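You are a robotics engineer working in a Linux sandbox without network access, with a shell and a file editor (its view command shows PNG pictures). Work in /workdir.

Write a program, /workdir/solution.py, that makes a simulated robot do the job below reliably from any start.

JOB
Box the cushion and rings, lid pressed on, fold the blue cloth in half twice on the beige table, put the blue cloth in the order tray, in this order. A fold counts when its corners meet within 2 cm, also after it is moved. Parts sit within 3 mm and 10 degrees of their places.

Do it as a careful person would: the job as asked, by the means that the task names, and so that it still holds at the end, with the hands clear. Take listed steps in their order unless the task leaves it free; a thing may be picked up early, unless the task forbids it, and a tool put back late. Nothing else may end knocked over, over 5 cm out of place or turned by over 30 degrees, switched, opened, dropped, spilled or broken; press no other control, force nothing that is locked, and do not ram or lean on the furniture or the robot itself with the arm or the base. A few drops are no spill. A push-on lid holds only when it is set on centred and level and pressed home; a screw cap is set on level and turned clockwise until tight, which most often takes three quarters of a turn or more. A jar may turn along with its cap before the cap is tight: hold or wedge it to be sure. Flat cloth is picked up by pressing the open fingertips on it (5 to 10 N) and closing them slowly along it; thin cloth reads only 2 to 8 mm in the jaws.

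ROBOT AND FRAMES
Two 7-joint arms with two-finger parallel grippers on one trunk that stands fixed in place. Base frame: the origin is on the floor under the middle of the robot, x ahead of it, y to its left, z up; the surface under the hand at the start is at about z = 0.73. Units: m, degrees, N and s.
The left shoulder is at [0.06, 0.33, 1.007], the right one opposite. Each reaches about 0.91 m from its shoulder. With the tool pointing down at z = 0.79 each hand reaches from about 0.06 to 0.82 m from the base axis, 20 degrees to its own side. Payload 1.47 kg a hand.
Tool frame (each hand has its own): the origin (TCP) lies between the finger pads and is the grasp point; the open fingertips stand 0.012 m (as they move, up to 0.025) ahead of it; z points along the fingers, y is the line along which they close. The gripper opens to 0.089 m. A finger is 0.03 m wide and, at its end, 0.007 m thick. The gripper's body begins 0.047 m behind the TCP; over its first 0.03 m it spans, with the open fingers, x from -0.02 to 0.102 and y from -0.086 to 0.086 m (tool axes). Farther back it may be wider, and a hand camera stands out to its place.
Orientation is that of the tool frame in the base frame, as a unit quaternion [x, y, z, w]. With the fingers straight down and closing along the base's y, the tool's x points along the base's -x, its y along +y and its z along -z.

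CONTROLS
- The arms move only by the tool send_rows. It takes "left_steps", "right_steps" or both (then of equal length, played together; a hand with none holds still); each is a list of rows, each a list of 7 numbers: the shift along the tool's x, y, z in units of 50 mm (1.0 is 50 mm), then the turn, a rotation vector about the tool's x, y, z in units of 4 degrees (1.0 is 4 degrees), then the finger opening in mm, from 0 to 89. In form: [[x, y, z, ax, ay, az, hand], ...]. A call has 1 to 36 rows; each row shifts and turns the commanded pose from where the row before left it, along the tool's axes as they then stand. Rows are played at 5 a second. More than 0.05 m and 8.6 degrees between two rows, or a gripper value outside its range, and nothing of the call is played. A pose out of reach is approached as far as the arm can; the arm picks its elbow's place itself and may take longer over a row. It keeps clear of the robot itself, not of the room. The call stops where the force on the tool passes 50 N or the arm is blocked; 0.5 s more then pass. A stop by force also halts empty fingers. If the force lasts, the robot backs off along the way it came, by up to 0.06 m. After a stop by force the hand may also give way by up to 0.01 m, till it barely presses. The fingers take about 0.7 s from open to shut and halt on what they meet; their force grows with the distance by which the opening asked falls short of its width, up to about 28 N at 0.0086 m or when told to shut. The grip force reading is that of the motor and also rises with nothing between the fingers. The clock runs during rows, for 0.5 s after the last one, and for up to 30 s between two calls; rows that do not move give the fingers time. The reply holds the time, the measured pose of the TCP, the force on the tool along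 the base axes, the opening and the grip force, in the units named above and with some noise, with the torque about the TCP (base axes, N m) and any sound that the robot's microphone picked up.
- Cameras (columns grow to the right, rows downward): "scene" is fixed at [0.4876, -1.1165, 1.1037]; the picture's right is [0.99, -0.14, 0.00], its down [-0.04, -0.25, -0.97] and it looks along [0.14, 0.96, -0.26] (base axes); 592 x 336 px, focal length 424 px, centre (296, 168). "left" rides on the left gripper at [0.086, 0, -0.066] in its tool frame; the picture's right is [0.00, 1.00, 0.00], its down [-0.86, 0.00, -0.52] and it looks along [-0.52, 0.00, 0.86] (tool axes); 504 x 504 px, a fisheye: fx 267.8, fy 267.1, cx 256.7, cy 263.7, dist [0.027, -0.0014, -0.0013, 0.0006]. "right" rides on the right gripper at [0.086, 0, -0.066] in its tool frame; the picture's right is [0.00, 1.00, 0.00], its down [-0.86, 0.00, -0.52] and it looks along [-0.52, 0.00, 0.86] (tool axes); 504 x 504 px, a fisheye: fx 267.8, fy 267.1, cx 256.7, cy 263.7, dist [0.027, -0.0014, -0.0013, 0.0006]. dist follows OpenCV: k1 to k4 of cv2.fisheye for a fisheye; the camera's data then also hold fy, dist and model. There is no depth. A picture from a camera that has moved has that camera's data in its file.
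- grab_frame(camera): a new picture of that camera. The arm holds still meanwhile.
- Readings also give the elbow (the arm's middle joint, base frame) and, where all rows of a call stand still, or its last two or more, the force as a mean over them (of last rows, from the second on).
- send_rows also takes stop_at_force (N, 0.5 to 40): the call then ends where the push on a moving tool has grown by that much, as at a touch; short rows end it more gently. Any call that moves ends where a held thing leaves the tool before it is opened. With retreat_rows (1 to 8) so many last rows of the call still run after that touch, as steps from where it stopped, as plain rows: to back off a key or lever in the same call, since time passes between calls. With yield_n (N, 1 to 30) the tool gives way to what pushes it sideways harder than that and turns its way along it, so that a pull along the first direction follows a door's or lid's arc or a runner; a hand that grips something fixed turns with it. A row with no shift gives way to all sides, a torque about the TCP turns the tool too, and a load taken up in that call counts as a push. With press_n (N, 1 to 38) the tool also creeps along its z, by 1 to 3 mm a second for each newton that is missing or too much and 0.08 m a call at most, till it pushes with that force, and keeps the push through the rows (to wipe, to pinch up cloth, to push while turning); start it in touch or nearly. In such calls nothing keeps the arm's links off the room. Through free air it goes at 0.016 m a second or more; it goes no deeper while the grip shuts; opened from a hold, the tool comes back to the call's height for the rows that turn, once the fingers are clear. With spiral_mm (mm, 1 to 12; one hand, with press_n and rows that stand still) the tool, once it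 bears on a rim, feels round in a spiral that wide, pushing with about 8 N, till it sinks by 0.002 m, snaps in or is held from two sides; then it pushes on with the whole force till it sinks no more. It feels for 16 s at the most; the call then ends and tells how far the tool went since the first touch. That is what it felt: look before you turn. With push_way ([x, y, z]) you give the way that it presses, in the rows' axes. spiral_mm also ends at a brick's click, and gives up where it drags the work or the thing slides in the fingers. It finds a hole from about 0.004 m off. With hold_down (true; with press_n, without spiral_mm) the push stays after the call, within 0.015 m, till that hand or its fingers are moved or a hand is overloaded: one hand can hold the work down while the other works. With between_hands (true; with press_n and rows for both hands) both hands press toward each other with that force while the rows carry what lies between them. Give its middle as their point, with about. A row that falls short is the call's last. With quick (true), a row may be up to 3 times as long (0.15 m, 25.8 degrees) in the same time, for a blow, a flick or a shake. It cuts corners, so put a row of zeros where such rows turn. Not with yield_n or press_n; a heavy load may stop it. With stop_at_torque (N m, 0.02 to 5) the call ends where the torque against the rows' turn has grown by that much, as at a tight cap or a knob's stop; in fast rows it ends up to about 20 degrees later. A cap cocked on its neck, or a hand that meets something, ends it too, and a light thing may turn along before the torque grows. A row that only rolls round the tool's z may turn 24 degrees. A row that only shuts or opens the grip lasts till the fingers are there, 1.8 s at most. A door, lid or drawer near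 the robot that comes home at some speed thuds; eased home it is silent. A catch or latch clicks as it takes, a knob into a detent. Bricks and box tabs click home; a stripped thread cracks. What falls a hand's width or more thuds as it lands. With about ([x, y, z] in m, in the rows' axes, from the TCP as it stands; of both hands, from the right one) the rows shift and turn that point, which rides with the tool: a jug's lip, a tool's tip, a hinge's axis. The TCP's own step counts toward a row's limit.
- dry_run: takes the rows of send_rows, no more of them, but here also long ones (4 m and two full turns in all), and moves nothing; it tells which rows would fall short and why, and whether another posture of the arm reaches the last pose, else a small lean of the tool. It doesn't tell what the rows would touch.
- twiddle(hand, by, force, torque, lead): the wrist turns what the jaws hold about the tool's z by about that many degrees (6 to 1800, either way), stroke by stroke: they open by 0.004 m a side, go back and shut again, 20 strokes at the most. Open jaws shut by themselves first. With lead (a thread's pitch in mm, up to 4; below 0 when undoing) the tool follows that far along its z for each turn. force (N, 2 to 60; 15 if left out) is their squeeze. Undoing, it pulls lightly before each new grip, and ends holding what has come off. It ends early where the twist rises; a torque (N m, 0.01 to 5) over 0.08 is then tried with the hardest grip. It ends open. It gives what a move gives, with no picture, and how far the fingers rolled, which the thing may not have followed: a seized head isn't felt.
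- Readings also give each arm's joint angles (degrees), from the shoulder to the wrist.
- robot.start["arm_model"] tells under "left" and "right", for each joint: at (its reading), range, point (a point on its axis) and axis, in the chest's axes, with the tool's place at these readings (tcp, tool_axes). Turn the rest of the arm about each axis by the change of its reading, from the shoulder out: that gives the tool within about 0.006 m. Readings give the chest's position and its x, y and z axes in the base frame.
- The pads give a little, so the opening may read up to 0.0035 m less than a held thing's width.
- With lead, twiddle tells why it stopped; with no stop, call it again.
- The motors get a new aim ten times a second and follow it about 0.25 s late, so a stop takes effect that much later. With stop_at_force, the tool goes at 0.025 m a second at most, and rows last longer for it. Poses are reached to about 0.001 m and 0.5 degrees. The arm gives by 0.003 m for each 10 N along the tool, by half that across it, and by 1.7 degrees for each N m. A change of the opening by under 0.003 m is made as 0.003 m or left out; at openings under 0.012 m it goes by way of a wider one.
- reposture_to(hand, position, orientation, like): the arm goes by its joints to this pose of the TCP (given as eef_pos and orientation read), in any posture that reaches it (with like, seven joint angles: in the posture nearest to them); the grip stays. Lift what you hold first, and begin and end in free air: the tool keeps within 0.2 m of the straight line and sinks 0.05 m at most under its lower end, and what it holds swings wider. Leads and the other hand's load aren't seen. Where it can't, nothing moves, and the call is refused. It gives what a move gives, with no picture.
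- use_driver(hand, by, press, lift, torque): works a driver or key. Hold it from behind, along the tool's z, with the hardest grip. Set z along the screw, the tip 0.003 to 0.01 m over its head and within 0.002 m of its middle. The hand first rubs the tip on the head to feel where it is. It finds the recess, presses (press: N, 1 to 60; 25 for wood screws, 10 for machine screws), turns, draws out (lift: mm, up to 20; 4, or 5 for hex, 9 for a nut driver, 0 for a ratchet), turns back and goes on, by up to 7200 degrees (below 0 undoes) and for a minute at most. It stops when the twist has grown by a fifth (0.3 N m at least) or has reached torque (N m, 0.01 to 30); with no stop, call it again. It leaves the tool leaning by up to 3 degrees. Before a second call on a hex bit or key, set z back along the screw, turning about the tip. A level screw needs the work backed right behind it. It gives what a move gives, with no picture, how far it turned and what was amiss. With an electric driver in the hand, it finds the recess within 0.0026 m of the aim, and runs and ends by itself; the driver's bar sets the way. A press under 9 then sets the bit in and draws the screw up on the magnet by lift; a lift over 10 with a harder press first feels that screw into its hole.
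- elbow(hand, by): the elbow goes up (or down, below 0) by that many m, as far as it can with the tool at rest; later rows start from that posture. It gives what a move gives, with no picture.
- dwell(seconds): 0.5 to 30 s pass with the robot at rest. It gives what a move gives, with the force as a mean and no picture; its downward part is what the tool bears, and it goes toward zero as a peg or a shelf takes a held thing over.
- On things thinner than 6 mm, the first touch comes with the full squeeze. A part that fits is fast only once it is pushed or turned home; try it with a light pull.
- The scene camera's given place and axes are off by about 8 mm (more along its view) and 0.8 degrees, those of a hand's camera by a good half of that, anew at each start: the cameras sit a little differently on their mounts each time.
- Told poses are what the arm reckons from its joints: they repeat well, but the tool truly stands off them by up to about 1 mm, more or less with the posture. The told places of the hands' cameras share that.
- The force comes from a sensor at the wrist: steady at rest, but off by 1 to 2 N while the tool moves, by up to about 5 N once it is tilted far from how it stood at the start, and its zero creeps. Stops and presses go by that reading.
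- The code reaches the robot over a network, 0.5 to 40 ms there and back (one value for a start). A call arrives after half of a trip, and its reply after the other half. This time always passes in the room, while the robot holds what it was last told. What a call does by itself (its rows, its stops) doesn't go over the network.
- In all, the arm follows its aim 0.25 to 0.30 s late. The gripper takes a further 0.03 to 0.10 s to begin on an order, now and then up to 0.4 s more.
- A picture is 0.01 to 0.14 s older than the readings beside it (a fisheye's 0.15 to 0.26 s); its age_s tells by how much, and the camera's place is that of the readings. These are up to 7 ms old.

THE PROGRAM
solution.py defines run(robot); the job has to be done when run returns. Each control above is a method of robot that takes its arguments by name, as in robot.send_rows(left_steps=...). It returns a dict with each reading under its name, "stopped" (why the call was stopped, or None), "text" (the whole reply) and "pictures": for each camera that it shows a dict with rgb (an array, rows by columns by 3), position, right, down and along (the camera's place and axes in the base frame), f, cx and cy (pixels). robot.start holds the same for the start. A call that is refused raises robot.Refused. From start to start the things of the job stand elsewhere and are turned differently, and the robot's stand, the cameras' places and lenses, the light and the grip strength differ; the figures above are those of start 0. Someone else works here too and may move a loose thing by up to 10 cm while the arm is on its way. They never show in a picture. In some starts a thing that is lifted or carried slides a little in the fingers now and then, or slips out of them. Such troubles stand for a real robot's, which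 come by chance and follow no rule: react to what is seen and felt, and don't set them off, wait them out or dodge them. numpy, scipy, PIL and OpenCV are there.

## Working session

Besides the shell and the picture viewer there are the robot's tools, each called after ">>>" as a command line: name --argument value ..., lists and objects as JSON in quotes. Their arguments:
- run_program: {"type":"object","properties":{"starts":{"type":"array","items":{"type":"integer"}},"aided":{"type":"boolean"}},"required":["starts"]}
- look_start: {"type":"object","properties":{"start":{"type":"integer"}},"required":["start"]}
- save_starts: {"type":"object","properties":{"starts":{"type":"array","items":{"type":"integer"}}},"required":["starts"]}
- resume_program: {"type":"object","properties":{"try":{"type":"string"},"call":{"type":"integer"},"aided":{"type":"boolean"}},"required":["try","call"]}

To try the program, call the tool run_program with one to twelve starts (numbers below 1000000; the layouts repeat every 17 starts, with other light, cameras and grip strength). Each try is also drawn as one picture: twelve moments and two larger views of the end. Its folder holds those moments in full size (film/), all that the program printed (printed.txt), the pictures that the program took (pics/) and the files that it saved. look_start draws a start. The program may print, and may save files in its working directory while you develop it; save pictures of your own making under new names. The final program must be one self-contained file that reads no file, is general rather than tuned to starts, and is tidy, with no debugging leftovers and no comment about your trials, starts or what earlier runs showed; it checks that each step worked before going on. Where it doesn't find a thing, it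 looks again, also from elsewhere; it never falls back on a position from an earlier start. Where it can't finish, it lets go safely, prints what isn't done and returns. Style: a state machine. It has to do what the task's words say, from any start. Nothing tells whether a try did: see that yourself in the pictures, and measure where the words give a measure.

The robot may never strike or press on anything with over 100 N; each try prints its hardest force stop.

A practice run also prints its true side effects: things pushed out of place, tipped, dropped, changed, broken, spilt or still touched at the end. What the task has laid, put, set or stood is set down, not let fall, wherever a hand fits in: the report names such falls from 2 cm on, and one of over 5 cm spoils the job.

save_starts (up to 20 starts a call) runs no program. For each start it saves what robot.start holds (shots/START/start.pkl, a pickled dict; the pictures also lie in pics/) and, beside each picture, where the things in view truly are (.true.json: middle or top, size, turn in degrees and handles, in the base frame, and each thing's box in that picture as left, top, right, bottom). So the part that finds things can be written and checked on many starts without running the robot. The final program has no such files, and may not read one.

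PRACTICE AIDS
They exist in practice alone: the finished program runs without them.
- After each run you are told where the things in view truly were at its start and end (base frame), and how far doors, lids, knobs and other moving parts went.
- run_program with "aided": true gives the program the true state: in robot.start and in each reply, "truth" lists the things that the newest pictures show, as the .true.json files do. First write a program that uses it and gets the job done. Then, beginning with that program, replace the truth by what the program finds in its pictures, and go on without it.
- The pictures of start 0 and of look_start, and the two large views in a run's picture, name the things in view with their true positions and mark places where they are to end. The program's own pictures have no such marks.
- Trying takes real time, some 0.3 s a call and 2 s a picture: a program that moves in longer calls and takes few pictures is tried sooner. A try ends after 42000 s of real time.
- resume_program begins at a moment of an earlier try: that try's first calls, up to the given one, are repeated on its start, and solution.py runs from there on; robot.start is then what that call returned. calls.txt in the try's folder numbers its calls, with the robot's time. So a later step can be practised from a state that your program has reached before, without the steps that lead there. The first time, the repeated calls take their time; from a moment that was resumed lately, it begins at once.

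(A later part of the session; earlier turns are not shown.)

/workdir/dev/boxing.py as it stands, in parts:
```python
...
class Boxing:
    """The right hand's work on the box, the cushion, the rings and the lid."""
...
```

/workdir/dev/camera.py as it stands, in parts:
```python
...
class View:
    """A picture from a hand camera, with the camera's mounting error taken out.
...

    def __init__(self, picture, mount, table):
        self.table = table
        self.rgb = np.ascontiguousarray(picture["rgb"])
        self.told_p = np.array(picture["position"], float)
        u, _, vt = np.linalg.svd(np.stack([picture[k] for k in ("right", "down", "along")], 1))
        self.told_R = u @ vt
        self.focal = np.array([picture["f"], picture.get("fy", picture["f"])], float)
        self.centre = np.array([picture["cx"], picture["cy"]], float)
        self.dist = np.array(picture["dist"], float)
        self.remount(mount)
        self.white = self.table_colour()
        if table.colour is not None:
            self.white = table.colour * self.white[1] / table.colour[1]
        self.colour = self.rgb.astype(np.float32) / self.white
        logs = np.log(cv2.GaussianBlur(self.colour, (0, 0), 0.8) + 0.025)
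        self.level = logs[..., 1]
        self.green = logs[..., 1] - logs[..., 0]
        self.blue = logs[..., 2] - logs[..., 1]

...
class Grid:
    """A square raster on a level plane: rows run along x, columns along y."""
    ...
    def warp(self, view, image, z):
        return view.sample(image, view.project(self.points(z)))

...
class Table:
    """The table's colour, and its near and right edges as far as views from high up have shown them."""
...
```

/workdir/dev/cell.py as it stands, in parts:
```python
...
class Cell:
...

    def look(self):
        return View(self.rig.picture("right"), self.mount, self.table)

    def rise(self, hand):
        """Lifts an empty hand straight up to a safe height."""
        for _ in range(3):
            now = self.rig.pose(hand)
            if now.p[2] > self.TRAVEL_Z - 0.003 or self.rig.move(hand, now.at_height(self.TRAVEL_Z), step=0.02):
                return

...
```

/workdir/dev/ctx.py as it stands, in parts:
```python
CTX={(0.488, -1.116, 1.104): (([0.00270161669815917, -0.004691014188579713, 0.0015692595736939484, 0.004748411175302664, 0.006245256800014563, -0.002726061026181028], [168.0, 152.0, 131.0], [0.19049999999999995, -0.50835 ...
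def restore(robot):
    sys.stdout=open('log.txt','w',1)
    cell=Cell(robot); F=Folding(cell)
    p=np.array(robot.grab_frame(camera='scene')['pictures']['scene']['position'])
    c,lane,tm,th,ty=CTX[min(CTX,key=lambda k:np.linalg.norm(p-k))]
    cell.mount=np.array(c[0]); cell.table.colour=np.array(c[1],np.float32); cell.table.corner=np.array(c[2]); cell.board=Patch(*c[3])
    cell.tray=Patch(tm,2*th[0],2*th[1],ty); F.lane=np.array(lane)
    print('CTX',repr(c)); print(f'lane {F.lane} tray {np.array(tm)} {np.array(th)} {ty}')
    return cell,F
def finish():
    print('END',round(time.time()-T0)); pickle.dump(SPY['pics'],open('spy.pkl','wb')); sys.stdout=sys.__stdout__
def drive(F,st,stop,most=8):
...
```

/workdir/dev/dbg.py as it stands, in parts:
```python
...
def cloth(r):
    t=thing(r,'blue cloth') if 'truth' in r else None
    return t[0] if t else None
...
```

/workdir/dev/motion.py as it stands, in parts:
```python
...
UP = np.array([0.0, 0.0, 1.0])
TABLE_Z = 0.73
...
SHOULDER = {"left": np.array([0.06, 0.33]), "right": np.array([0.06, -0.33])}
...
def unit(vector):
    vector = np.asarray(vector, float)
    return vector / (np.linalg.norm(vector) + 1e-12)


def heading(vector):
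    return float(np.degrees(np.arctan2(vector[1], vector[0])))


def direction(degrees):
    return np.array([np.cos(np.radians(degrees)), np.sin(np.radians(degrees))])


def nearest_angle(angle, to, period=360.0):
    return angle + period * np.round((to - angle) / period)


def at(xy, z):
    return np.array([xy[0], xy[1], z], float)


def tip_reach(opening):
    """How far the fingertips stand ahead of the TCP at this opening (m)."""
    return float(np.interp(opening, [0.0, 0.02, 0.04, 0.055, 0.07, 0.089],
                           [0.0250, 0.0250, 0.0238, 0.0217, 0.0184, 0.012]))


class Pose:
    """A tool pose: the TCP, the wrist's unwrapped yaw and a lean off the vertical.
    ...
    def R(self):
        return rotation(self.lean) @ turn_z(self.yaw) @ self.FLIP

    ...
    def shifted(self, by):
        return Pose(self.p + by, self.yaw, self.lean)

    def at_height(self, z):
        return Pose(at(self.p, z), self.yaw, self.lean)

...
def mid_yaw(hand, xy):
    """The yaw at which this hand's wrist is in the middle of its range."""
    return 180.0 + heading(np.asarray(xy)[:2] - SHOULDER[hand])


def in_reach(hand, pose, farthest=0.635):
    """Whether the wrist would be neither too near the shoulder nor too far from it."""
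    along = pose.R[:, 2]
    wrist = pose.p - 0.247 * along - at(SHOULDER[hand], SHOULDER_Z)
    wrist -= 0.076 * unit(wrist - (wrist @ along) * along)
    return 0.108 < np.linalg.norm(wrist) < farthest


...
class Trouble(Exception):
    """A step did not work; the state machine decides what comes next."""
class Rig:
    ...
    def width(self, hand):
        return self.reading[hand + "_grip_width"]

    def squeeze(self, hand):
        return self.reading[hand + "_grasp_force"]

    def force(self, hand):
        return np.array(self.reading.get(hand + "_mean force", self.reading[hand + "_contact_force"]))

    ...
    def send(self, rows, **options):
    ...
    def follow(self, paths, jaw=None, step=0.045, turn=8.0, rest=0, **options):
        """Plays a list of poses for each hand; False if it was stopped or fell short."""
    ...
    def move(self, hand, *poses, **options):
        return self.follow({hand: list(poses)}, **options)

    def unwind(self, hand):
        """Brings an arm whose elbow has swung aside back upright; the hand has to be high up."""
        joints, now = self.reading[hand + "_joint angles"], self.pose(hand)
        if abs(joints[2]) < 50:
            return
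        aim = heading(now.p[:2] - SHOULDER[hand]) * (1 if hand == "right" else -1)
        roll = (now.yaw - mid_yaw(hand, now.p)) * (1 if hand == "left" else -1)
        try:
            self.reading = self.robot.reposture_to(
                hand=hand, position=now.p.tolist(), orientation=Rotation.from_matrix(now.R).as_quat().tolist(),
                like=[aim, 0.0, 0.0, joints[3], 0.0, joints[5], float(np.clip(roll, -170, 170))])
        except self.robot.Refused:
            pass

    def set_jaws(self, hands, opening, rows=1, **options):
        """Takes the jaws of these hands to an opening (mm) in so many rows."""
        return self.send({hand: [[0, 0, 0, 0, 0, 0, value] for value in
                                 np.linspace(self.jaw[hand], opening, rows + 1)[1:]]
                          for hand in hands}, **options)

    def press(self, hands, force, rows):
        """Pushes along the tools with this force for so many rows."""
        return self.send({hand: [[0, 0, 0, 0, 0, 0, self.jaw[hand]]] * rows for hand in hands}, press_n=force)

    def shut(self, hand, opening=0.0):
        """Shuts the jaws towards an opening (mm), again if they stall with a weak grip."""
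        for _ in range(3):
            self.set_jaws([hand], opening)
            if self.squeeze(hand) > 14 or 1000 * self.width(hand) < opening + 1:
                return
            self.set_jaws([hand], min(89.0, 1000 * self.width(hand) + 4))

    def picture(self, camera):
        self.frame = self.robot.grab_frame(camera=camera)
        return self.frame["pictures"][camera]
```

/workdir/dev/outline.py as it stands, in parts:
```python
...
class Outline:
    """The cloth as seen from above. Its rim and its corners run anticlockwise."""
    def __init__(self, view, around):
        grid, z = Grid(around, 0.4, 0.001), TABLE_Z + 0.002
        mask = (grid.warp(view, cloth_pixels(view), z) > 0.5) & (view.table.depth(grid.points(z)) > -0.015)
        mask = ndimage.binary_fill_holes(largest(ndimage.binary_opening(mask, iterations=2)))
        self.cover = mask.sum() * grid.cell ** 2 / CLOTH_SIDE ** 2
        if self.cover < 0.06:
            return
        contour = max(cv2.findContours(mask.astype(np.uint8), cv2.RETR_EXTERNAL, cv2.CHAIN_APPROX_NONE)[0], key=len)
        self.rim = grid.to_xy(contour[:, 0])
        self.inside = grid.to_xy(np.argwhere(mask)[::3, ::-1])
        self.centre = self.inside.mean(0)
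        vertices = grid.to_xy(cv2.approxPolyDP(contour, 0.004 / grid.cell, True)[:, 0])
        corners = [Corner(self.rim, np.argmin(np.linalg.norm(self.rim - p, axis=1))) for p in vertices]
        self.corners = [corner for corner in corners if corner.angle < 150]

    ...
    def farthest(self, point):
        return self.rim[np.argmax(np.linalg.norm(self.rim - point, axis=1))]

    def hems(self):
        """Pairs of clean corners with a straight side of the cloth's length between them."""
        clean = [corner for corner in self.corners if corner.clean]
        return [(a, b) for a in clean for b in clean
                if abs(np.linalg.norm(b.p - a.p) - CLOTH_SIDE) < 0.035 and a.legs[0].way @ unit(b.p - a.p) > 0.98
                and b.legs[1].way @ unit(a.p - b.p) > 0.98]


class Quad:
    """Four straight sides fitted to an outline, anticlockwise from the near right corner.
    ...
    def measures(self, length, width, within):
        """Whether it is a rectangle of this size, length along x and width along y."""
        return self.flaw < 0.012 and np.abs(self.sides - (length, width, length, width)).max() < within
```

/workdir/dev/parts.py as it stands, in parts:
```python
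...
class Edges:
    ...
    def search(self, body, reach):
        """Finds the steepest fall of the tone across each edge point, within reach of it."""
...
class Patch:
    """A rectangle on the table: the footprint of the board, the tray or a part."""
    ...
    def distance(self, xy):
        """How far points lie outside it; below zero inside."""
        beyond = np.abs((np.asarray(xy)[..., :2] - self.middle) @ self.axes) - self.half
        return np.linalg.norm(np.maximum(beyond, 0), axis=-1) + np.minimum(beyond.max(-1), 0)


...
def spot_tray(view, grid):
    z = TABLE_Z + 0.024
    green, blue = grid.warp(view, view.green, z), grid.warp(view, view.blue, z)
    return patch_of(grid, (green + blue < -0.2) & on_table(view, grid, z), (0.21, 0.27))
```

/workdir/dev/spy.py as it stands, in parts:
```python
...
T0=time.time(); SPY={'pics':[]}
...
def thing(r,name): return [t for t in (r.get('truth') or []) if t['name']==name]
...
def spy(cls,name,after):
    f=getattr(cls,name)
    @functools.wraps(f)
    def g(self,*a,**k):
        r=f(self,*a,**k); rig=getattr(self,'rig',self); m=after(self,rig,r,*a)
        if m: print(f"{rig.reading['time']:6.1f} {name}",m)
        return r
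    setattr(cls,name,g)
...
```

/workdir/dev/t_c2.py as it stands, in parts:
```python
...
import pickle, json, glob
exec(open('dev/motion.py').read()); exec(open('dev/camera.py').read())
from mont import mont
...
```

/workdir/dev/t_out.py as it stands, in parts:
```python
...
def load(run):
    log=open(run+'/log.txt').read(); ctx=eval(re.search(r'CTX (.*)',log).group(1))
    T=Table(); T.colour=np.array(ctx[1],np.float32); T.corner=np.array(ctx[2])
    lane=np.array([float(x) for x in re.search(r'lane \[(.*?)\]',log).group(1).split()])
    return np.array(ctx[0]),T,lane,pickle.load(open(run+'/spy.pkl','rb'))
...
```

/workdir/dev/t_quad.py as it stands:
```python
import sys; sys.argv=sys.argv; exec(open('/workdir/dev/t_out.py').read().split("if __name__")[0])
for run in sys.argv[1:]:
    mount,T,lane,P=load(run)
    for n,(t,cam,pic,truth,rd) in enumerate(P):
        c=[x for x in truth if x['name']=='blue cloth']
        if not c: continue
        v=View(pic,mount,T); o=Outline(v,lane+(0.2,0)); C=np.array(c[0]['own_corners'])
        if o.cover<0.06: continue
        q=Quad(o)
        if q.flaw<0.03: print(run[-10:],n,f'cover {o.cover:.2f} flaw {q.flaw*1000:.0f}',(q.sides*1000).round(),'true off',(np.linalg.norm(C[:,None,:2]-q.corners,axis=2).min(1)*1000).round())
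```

```bash
cd /workdir && python3 - <<'EOF'
p='dev/camera.py'; s=open(p).read()
s=s.replace('''    def __init__(self, picture, mount, table):
''','''    def __init__(self, picture, mount, table, colour=None):
''')
s=s.replace('''        if table.colour is not None:
            self.white = table.colour * self.white[1] / table.colour[1]
''','''        if colour is not None:
            self.white = colour * self.white[1] / colour[1]
''')
open(p,'w').write(s)
p='dev/cell.py'; s=open(p).read()
s=s.replace('''    def look(self):
        return View(self.rig.picture("right"), self.mount, self.table)
''','''    def look(self, hand="right"):
        """A view from a hand's camera. Only the right one is calibrated."""
        if hand == "right":
            return View(self.rig.picture(hand), self.mount, self.table, self.table.colour)
        return View(self.rig.picture(hand), np.zeros(6), self.table)
''')
open(p,'w').write(s)
for p in ('dev/t_out.py','dev/t_quad.py'):
    s=open(p).read().replace('View(pic,mount,T)','View(pic,mount,T,T.colour) if cam=="right" else View(pic,np.zeros(6),T)'); open(p,'w').write(s)
p='dev/outline.py'; s=open(p).read()
s=s.replace("self.flaw < 0.012 and","self.flaw < 0.015 and")
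open(p,'w').write(s)
EOF
cat > dev/folding.py <<'EOF'


# --------------------------------------------------------------------------
# Spreading, folding and delivering the cloth
# --------------------------------------------------------------------------

def reaching(hand, tips, yaw):
    """The pose with the shut fingertips at a point, leaning only as far as the reach needs."""
    outward = np.cross(-UP, at(unit(np.asarray(tips)[:2] - SHOULDER[hand]), 0))
    for angle in np.radians(np.arange(0, 62, 2.0)):
        pose = Pose(tips, yaw, angle * outward)
        pose = pose.shifted(-tip_reach(0) * pose.R[:, 2])
        if in_reach(hand, pose, 0.615):
            break
    return pose


class Grip:
    """A place where a hand pinches up a pleat, and the heading of that pleat into the cloth."""

    def __init__(self, xy, inward):
        self.xy, self.inward = np.asarray(xy, float), float(inward)

    @classmethod
    def near(cls, point, inward, inset):
        return cls(point + inset * inward, heading(inward))


class Folding:
    """Both hands' work on the cloth."""

    CLEAR_Z = TABLE_Z + 0.11
    ASIDE = Pose((0.28, 0.40, 1.0), 180)
    FOLD_OPENING = 40

    def __init__(self, cell):
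        self.cell, self.rig = cell, cell.rig
        self.held = {}
        self.opening = 40
        self.lane = None
        self.outline = None
        self.avoid = None
        self.openings = 0
        self.folds = 0

    # ---- looking ----

    def tips(self, hand):
        pose = self.rig.pose(hand)
        return pose.p + tip_reach(0) * pose.R[:, 2]

    def go(self, paths, **options):
        if not self.rig.follow(paths, **options):
            raise Trouble(self.rig.reading["stopped"] or "a hand cannot reach its place")

    def withdraw(self, goals, **options):
        """Takes empty hands up and over to these poses."""
        for hand in goals:
            self.cell.rise(hand)
        for _ in range(2):
            arrived = self.rig.follow({hand: [goal] for hand, goal in goals.items()}, **options)
            for hand in goals:
                if self.rig.pose(hand).p[2] > 0.95:
                    self.rig.unwind(hand)
            if arrived:
                return
        raise Trouble("a hand cannot reach its place")

    def find_tray(self):
        """Finds the tray with the left hand's camera; gives the view that shows it."""
        places = [self.cell.tray.middle] if self.cell.tray else []
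        for x, y in places + [(0.45, 0.36), (0.53, 0.40), (0.38, 0.28), (0.55, 0.22)]:
            self.withdraw({"left": reaching("left", (x - 0.02, y - 0.02, 1.01), 180), "right": Cell.PARK["right"]},
                          jaw=60, rest=2)
            view = self.cell.look("left")
            tray = spot_tray(view, Grid(view.p, 0.36, 0.0015))
            if tray:
                self.cell.tray = tray
                return view
        raise Trouble("the tray was not found")

    def observe(self):
        """The cloth's outline, from over the lane, or from over the tray if it lies there."""
        over = self.lane + (0.20, 0)
        for shift in ((0, 0), (0.12, 0), (0, -0.18), (-0.05, 0.1)):
            goals = {"right": reaching("right", at(over + (-0.02, -0.08) + shift, 1.0), 180)}
            self.withdraw(goals if self.held else {**goals, "left": self.ASIDE}, rest=2)
            outline = Outline(self.cell.look(), over)
            if not self.held and (not outline.found or self.cell.tray.distance(outline.centre) < 0):
                outline = Outline(self.find_tray(), self.cell.tray.middle)
            if outline.found:
                return outline
        raise Trouble("the cloth was not found")

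    # ---- handling ----

    def wrist_yaw(self, hand, grip, turn):
        """Of the two yaws that fit a grip, the one that leaves the wrist more room for a turn."""
        middle = mid_yaw(hand, grip.xy)
        yaws = [nearest_angle(grip.inward + side, middle) for side in (0, 180)]
        return min(yaws, key=lambda yaw: max(abs(yaw - middle), abs(yaw + turn - middle)))

    def pinch(self, grips, turns, opening=40):
        """Presses the open fingertips on the cloth and draws them together."""
        rig, self.opening = self.rig, opening
        yaws = {hand: self.wrist_yaw(hand, grip, turns[hand]) for hand, grip in grips.items()}

        def poses(*heights):
            return {hand: [reaching(hand, at(grips[hand].xy, z), yaws[hand]) for z in heights] for hand in grips}

        self.go(poses(self.CLEAR_Z, TABLE_Z + 0.05), jaw=opening)
        rig.follow(poses(TABLE_Z + 0.002), step=0.012, stop_at_force=6)
        rig.press(grips, 7, 3)
        jaws = [*np.linspace(opening, 13, round((opening - 13) / 4.5) + 1)[1:], 0, 0]
        rig.send({hand: [[0, 0, 0, 0, 0, 0, jaw] for jaw in jaws] for hand in grips}, press_n=7)
        for hand in grips:
            self.held[hand] = yaws[hand] - grips[hand].inward
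            if rig.squeeze(hand) < 14:
                rig.shut(hand)
        self.go({hand: [rig.pose(hand).shifted(0.025 * UP)] for hand in grips}, step=0.012, rest=1)
        self.check_holds()

    def check_holds(self):
        if not all(self.rig.width(hand) > 0.0015 for hand in self.held):
            raise Trouble("the cloth is not between the fingers")

    def let_go(self, hands):
        """Lowers the pleats to the table and strokes them open."""
        rig = self.rig
        for hand in hands:
            rig.move(hand, rig.pose(hand).shifted((TABLE_Z - 0.004 - self.tips(hand)[2]) * UP),
                     step=0.005, stop_at_force=2.5)
            rig.move(hand, rig.pose(hand).shifted(0.002 * UP))
        rig.set_jaws(hands, self.opening, 2)
        for hand in hands:
            del self.held[hand]
        rig.follow({hand: [rig.pose(hand).at_height(Cell.TRAVEL_Z)] for hand in hands}, step=0.025)

    def yaws_for(self, inwards):
        """The yaws at which the held pleats point these ways, as far as the wrists turn."""
        yaws = {}
        for hand, inward in inwards.items():
            now, middle = self.rig.pose(hand).yaw, mid_yaw(hand, self.lane + (0.2, 0))
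            yaws[hand] = np.clip(nearest_angle(inward + self.held[hand], now), middle - 150, middle + 150)
        return yaws

    def stance(self, middle, z, span, across, yaws):
        """Both hands' poses at the ends of a level line, or the one hand's at its middle."""
        side = {"left": 0.5, "right": -0.5}
        return {hand: reaching(hand, at(middle + side[hand] * span * direction(across), z), yaw)
                for hand, yaw in yaws.items()}

    def play(self, stances, **options):
        self.go({hand: [stance[hand] for stance in stances] for hand in stances[0]}, **options)

    def hang(self, middle, length, yaws):
        """Lifts the cloth clear of the table and takes it to a place; gives the hands' span."""
        tips = [self.tips(hand)[:2] for hand in yaws]
        start, line = np.mean(tips, axis=0), tips[0] - tips[-1]
        span, across = np.linalg.norm(line), nearest_angle(heading(line), 90)
        now = {hand: self.rig.pose(hand).yaw for hand in yaws}
        self.play([self.stance(start + share * (middle - start),
                               TABLE_Z + np.interp(share, [0, 0.5], [0.4 * length, length + 0.045]),
                               span, across + share * (90 - across),
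                               {hand: now[hand] + share * (yaws[hand] - now[hand]) for hand in yaws})
                   for share in np.linspace(0, 1, 7)], step=0.035, rest=3)
        self.check_holds()
        return span

    def stretch(self, middle, span, yaws):
        """Draws the hands apart till the cloth between them is taut; gives their span."""
        z = self.tips("left")[2]

        def tension():
            return (self.rig.force("right") - self.rig.force("left"))[1] / 2

        for _ in range(12):
            before, span = tension(), span + 0.01
            self.play([self.stance(middle, z, span, 90, yaws)], rest=3)
            if tension() > before + 0.4:
                break
        return span - 0.005

    def lay(self, end, way, length, inwards, rim=0.0):
        """Hangs the cloth up and trails it down, over a rim if need be, the hands moving one way to an end."""
        yaws, way, run = self.yaws_for(inwards), direction(way), length + 0.09
        span = self.hang(end - run * way, length + rim, yaws)
        if len(yaws) == 2:
            span = self.stretch(end - run * way, span, yaws)
        track = ((run, length + 0.015 + rim), (run - 0.07, length - 0.025 + rim / 2),
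                 (0.025, 0.018 + rim / 4), (0, 0.014 + rim / 4))
        self.play([self.stance(end - to_go * way, TABLE_Z + height, span, 90, yaws) for to_go, height in track],
                  step=0.028)
        self.check_holds()

    def spread(self, grips):
        """Hangs the cloth by two neighbouring corners and trails it out flat."""
        left = grips["left"].xy if "left" in grips else self.tips("left")[:2]
        outward = direction(grips["right"].inward - 90) @ (left - grips["right"].xy) > 0
        inwards = {"left": -135, "right": 135} if outward else {"left": -45, "right": 45}
        self.pinch(grips, {hand: nearest_angle(inwards[hand] - grip.inward, 0) for hand, grip in grips.items()})
        self.lay(self.lane + (0.36 if outward else 0.07, 0), 0 if outward else 180, 0.275, inwards)
        self.let_go(["left", "right"])

    def free_hands(self):
        """Lays down whatever the hands still hold."""
        if self.held:
            self.let_go(list(self.held))

    # ---- states ----

    def find_lane(self):
        """Finds the near end of the free lane between the tray and the board."""
        cell = self.cell
        self.find_tray()
        left, right = cell.tray.corners[:, 1].min(), cell.board.corners[:, 1].max()
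        self.lane = np.array([cell.table.corner[0], min((left + right) / 2, left - 0.18)])
        return "size up"

    def size_up(self):
        """Checks what the last step made of the cloth, and chooses the next."""
        self.outline = self.observe()
        quad = Quad(self.outline)
        if self.folds == 2 and quad.measures(0.157, 0.157, 0.02):
            return "deliver"
        if self.folds == 1 and quad.measures(0.155, 0.31, 0.025):
            return "second fold"
        if self.folds:
            self.folds, self.avoid = 0, quad.corners[3]
        if quad.measures(0.305, 0.305, 0.025):
            return "first fold"
        return "turn out" if self.outline.cover > 0.62 and self.outline.hems() else "draw out"

    def draw_out(self):
        """Hangs the cloth by a corner and trails it out along its diagonal."""
        outline, tips = self.outline, self.outline.rim[::3]
        if self.avoid is None:
            order = np.argsort(np.linalg.norm(tips - SHOULDER["left"], axis=1))
        else:
            order = np.argsort(-np.linalg.norm(tips - self.avoid, axis=1))
        grips = (Grip.near(tip, outline.inward(tip), 0.027) for tip in tips[order])
        grip = next((grip for grip in grips if abs(self.cell.tray.distance(grip.xy)) > 0.035), None)
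        if grip is None:
            raise Trouble("the tray's rim is in the fingers' way")
        self.avoid, self.openings = None, 0
        self.withdraw({"right": Cell.PARK["right"]})
        self.pinch({"left": grip}, {"left": nearest_angle(-32, grip.inward) - grip.inward})
        self.lay(self.lane + (0.07, 0.12), 148, 0.385, {"left": -32})
        return "open"

    def open_out(self):
        """With one corner in the left hand, takes a neighbouring corner, or brings one to light."""
        outline, held = self.observe(), self.tips("left")[:2]
        self.check_holds()
        neighbours = [corner for corner in outline.corners
                      if corner.clean and 0.245 < np.linalg.norm(corner.p - held) < 0.31
                      and max(leg.way @ unit(held - corner.p) for leg in corner.legs) > 0.95]
        if neighbours:
            corner = max(neighbours, key=lambda corner: min(leg.length for leg in corner.legs))
            self.spread({"right": Grip.near(corner.p, corner.inward, 0.028)})
            return "size up"
        self.openings += 1
        if self.openings > 2:
            self.avoid = held
            self.let_go(["left"])
            return "size up"
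        tail = outline.farthest(held)
        ring = outline.rim[np.abs(np.linalg.norm(outline.rim - tail, axis=1) - 0.095) < 0.002]
        point = ring[np.argmax(np.linalg.norm(ring - held, axis=1))]
        grip = Grip.near(point, outline.inward(point, 0.03), 0.02)
        turn = nearest_angle(90 - heading(held - grip.xy), 0)
        self.pinch({"right": grip}, {"right": turn})
        self.lay(self.lane + (0.07, -0.03), 180, 0.24, {"left": -75, "right": grip.inward + turn})
        self.let_go(["right"])
        return "open"

    def turn_out(self):
        """Spreads the cloth anew by the two corners of a side that lies straight."""
        ends = max(self.outline.hems(), key=lambda hem: abs(hem[0].p[1] - hem[1].p[1]))
        self.spread({hand: Grip.near(corner.p, corner.inward, 0.028)
                     for hand, corner in zip(("right", "left"), sorted(ends, key=lambda end: end.p[1]))})
        return "size up"

    def first_fold(self):
        """Lifts the cloth by the line between the middles of its sides, and trails it out doubled."""
        right, _, left, _ = Quad(self.outline).middles
        across = unit(left - right)
        self.pinch({"right": Grip.near(right, across, 0.022), "left": Grip.near(left, -across, 0.022)},
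                   {"right": 0, "left": 0}, self.FOLD_OPENING)
        self.lay(self.lane + (0.14, 0), 180, 0.14, {"left": -90, "right": 90})
        self.let_go(["left", "right"])
        self.folds = 1
        return "size up"

    def second_fold(self):
        """Lifts the strip by the line midway between its ends, and trails it out doubled."""
        _, far, _, near = Quad(self.outline).middles
        self.withdraw({"right": Cell.PARK["right"]})
        self.pinch({"left": Grip((near + far) / 2, heading(far - near))}, {"left": 0}, self.FOLD_OPENING)
        self.lay(self.lane + (0.21, 0.07), 90, 0.14, {"left": 0})
        self.let_go(["left"])
        self.folds = 2
        return "size up"

    def deliver(self):
        """Lifts the folded cloth by the very edge of its last crease, and trails it into the tray."""
        quad = Quad(self.outline)
        along = heading(quad.corners[2] - quad.corners[3])
        self.find_tray()
        self.pinch({"left": Grip(quad.middles[2] + 0.008 * direction(along - 90), along)}, {"left": 0}, 24)
        way = nearest_angle(self.cell.tray.yaw, 90, 90)
        self.lay(self.cell.tray.middle + 0.07 * direction(way), way, 0.145, {"left": way - 90}, rim=0.028)
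        self.let_go(["left"])
        return "inspect"

    def inspect(self):
        self.outline = Outline(self.find_tray(), self.cell.tray.middle)
        if not self.outline.found or self.cell.tray.distance(self.outline.rim).max() > -0.002 \
                or not Quad(self.outline).measures(0.157, 0.157, 0.02):
            raise Trouble("the cloth does not lie folded in the tray")
        return "done"
EOF
cat > dev/job.py <<'EOF'


# --------------------------------------------------------------------------
# The state machine
# --------------------------------------------------------------------------

class State:
    """A step, how often it may be begun, and what frees the hands and follows when it fails."""

    def __init__(self, step, tries, recover, after_trouble=None):
        self.step, self.tries, self.recover, self.after_trouble = step, tries, recover, after_trouble


class Job:
    def __init__(self, robot):
        self.robot, self.cell = robot, Cell(robot)
        self.boxing, self.folding = boxing, folding = Boxing(self.cell), Folding(self.cell)
        self.states = {
            "survey": State(boxing.survey, 3, boxing.free_hand),
            "set box": State(boxing.set_box, 8, boxing.free_hand),
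            "calibrate": State(boxing.calibrate, 4, boxing.free_hand),
            "cushion": State(boxing.put_cushion, 8, boxing.free_hand),
            "ring": State(boxing.put_ring, 18, boxing.free_hand),
            "lid": State(boxing.put_lid, 8, boxing.free_hand),
            "press": State(boxing.press_lid, 6, boxing.free_hand),
            "lane": State(folding.find_lane, 3, folding.free_hands),
            "size up": State(folding.size_up, 50, folding.free_hands),
            "draw out": State(folding.draw_out, 12, folding.free_hands, "size up"),
            "open": State(folding.open_out, 36, folding.free_hands, "size up"),
            "turn out": State(folding.turn_out, 14, folding.free_hands, "size up"),
            "first fold": State(folding.first_fold, 8, folding.free_hands, "size up"),
            "second fold": State(folding.second_fold, 8, folding.free_hands, "size up"),
            "deliver": State(folding.deliver, 8, folding.free_hands, "size up"),
            "inspect": State(folding.inspect, 8, folding.free_hands, "size up"),
        }

    def attempt(self, step):
        """Runs a step; gives what it returns, or None if it failed."""
        try:
            return step()
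        except (Trouble, self.robot.Refused) as trouble:
            print(f"  trouble: {trouble}")
            return None

    def run(self, name="survey"):
        while name != "done" and self.states[name].tries:
            state = self.states[name]
            state.tries -= 1
            print(name)
            following = self.attempt(state.step)
            if following is None:
                self.attempt(state.recover)
            name = following or state.after_trouble or name
        self.attempt(self.folding.free_hands)
        self.attempt(lambda: self.folding.withdraw(Cell.PARK))
        print("done" if name == "done" else f"not done: the step '{name}' and all that follows it")


def run(robot):
    Job(robot).run()
EOF
cat > build.sh <<'EOF'
#!/bin/bash
cd /workdir/dev; cat motion.py camera.py parts.py outline.py cell.py boxing.py folding.py job.py "$@" > ../solution.py; python3 -m py_compile ../solution.py
EOF
python3 - <<'EOF'
p='/workdir/dev/outline.py'; s=open(p).read()
s=s.replace('''        if self.cover < 0.06:
''','''        self.found = self.cover > 0.06
        if not self.found:
''')
open(p,'w').write(s)
EOF
cat > dev/spyc.py <<'EOF'
TOP={'n':0,'im':None}
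def cloth_of(r):
    t=thing(r,'blue cloth'); return t[0] if t else None
def tpx(q): return (int((q[1]-TOP['c'][1])*1000+260),int((q[0]-TOP['c'][0])*1000+240))
def tsave(): cv2.imwrite(f"top{TOP['n']:02d}.png",TOP['im'])
def _obs(s,rig,o,*a):
    _,cam,pic=SPY['pics'][-1][:3]
    v=View(pic,s.cell.mount,s.cell.table) if cam=='right' else View(pic,np.zeros(6),s.cell.table)
    TOP['c']=c=s.lane+(0.22,0) if cam=='right' else s.cell.tray.middle; g=Grid(c,0.26,0.001)
    im=g.warp(v,v.rgb,0.732)[20:500,:,::-1].copy(); TOP['im']=im; TOP['n']+=1
    if not o.found: tsave(); return 'not found'
    for k in o.corners:
        if k.clean:
            for l in k.legs: cv2.line(im,tpx(k.p),tpx(k.p+l.way*l.length),(255,255,255),1)
    t=cloth_of(rig.frame); m=f'top{TOP["n"]} cover {o.cover:.2f}'; Q=Quad(o)
    if t:
        C=np.array(t['own_corners'])
        for i,q in enumerate(C): cv2.circle(im,tpx(q),3,(0,0,255),-1); cv2.putText(im,str(i),(tpx(q)[0]+4,tpx(q)[1]),0,0.6,(0,255,255),2)
        if Q.flaw<0.02: m+=f" true {(np.linalg.norm(C-np.roll(C,1,0),axis=1)*1000).round().astype(int)} diag {(np.linalg.norm(C[:2]-C[2:],axis=1)*1000).round().astype(int)}"
    if Q.flaw<0.02: m+=f" quad {(Q.sides*1000).round().astype(int)} flaw {Q.flaw*1000:.0f}"
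    cv2.putText(im,f"{TOP['n']} f{s.folds}",(5,20),0,0.8,(0,255,255),2); tsave()
    return m
spy(Folding,'observe',_obs)
_pinch=Folding.pinch
def pinch(self,grips,*a,**k):
    for h,g in grips.items():
        d=direction(g.inward+90)*0.02; cv2.line(TOP['im'],tpx(g.xy-d),tpx(g.xy+d),(0,255,0),2); cv2.putText(TOP['im'],h[0],tpx(g.xy+0.012),0,0.6,(0,255,0),2)
    tsave()
    try: return _pinch(self,grips,*a,**k)
    finally: print(f"{self.rig.reading['time']:6.1f} pinch",*[f"{h[0]} {self.rig.width(h)*1000:.1f}mm {self.rig.squeeze(h):.0f}N" for h in grips])
Folding.pinch=pinch
spy(Folding,'stretch',lambda s,rig,r,*a:f"{a[1]:.3f} -> {r:.3f}")
def _lane(s,rig,r,*a):
    cell=s.cell; t=[x for x in thing(rig.frame,'order tray')]; T=cell.tray
    print('CTX',repr((cell.mount.tolist(),cell.table.colour.tolist(),cell.table.corner.tolist(),(cell.board.middle.tolist(),*(2*cell.board.half).tolist(),cell.board.yaw))))
    SPY['picsA']=SPY['pics']; SPY['pics']=SPY['pics'][-1:]
    return f"lane {s.lane.round(3)} tray {T.middle.round(3)} {T.half.round(3)} {T.yaw%90:.1f}"+(f" true {t[0].get('top',t[0].get('centre'))} {t[0]['yaw']%90}" if t else '')
spy(Folding,'find_lane',_lane)
_insp=Folding.inspect
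def insp(self):
    try: return _insp(self)
    finally: print(f"{self.rig.reading['time']:6.1f} inspect",_obs(self,self.rig,self.outline),f"in tray {self.cell.tray.distance(self.outline.rim).max():.3f}" if self.outline.found else '')
Folding.inspect=insp
spy(Rig,'unwind',lambda s,rig,r,h:None)
def finish():
    print('END',round(time.time()-T0)); pickle.dump(SPY['pics'],open('spy.pkl','wb')); pickle.dump(SPY.get('picsA',[]),open('spya.pkl','wb')); sys.stdout=sys.__stdout__
def capped(job,most):
    for n in ('draw out','open','turn out'):
        st=job.states[n]
        def step(f=st.step,st=st):
            if TOP['n']>=most: st.tries=0
            return f()
        st.step=step
EOF
cat > dev/full.py <<'EOF'
def run(robot):
    sys.stdout=open('log.txt','w',1)
    job=Job(robot); capped(job,11)
    Folding.FOLD_OPENING=[40,30][int(abs(robot.start['pictures']['scene']['position'][0])*10000)%2]; print('FOLD_OPENING',Folding.FOLD_OPENING)
    try: job.run()
    finally: finish()
EOF
cat > dev/mkctx.py <<'EOF'
import glob,re,json,numpy as np
D={}
for r in sorted(glob.glob('/workdir/runs/*/log.txt')):
    log=open(r).read(); m=re.search(r'CTX (.*)',log); l=re.search(r'lane \[(.*?)\] tray \[(.*?)\] \[(.*?)\] (\S+)',log)
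    j=glob.glob(r[:-7]+'pics/000_scene.json')
    if m and l and j:
        f=lambda s:[float(x) for x in s.split()]
        D[tuple(np.round(json.load(open(j[0]))['position'],3).tolist())]=(eval(m.group(1)),f(l.group(1)),f(l.group(2)),f(l.group(3)),float(l.group(4)))
open('/workdir/dev/ctx.py','w').write('CTX='+repr(D)+'''
def restore(robot):
    sys.stdout=open('log.txt','w',1)
    job=Job(robot); cell,F=job.cell,job.folding
    p=np.array(robot.grab_frame(camera='scene')['pictures']['scene']['position'])
    c,lane,tm,th,ty=CTX[min(CTX,key=lambda k:np.linalg.norm(p-k))]
    cell.mount=np.array(c[0]); cell.table.colour=np.array(c[1],np.float32); cell.table.corner=np.array(c[2]); cell.board=Patch(*c[3])
    cell.tray=Patch(tm,2*th[0],2*th[1],ty); F.lane=np.array(lane)
    print('CTX',repr(c)); print(f'lane {F.lane} tray {np.array(tm)} {np.array(th)} {ty}')
    return job
''')
print(len(D))
EOF
cat > dev/t_tray.py <<'EOF'
import pickle,json,numpy as np
exec(''.join(open(f'/workdir/dev/{n}.py').read() for n in 'motion camera parts outline'.split()))
for s in range(17):
    d=pickle.load(open(f'/workdir/shots/{s}/start.pkl','rb')); T=Table(); T.corner=np.array([0.2,-0.5])
    v=View(d['pictures']['left'],np.zeros(6),T); t=spot_tray(v,Grid((0.45,0.36),0.36,0.0015)); o=Outline(v,v.p)
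    tr=json.load(open(f'/workdir/shots/{s}/pics/000_scene.true.json')); tr=[x for x in (tr if isinstance(tr,list) else tr['things']) if x['name']=='order tray'][0]
    print(s,v.p.round(2),None if t is None else ((t.middle-np.array(tr.get('top',tr.get('centre')))[:2]).round(3),t.half.round(3)),round(o.cover,2))
EOF
python3 dev/t_tray.py; ./build.sh spy.py spyc.py full.py
```

```text
0 [0.37 0.09 1.1 ] (array([-0.004, -0.011]), array([0.123, 0.118], dtype=float32)) 0.19
1 [0.35 0.14 1.13] (array([-0.008, -0.002]), array([0.127, 0.121], dtype=float32)) 0.31
2 [0.3  0.25 1.15] (array([-0.003, -0.002]), array([0.124, 0.119], dtype=float32)) 0.28
3 [0.29 0.12 1.14] (array([ 0.003, -0.013]), array([0.121, 0.115], dtype=float32)) 0.29
4 [0.36 0.21 1.05] (array([-0.013,  0.002]), array([0.127, 0.12 ], dtype=float32)) 0.29
5 [0.46 0.34 1.1 ] (array([ 0.003, -0.001]), array([0.121, 0.12 ], dtype=float32)) 0.29
6 [0.3  0.08 1.13] (array([-0.012,  0.002]), array([0.128, 0.119], dtype=float32)) 0.29
7 [0.3  0.25 1.13] (array([ 0.008, -0.009]), array([0.121, 0.118], dtype=float32)) 0.27
8 [0.36 0.29 1.08] (array([-0.005, -0.005]), array([0.12 , 0.118], dtype=float32)) 0.29
9 [0.4  0.22 1.04] (array([ 0.007, -0.004]), array([0.12 , 0.118], dtype=float32)) 0.27
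10 [0.3  0.25 1.11] (array([-0.003, -0.001]), array([0.123, 0.119], dtype=float32)) 0.26
11 [0.38 0.3  1.08] (array([-0.003,  0.002]), array([0.121, 0.119], dtype=float32)) 0.29
12 [0.41 0.09 1.15] (array([-0.005,  0.001]), array([0.12 , 0.119], dtype=float32)) 0.3
13 [0.33 0.2  1.15] (array([-0.007, -0.007]), array([0.125, 0.119], dtype=float32)) 0.31
14 [0.36 0.37 1.07] (array([-0.003,  0.   ]), array([0.118, 0.118], dtype=float32)) 0.38
15 [0.33 0.2  1.12] (array([-0.001, -0.008]), array([0.122, 0.117], dtype=float32)) 0.27
16 [0.37 0.26 1.11] (array([ 0.002, -0.005]), array([0.122, 0.118], dtype=float32)) 0.26
```

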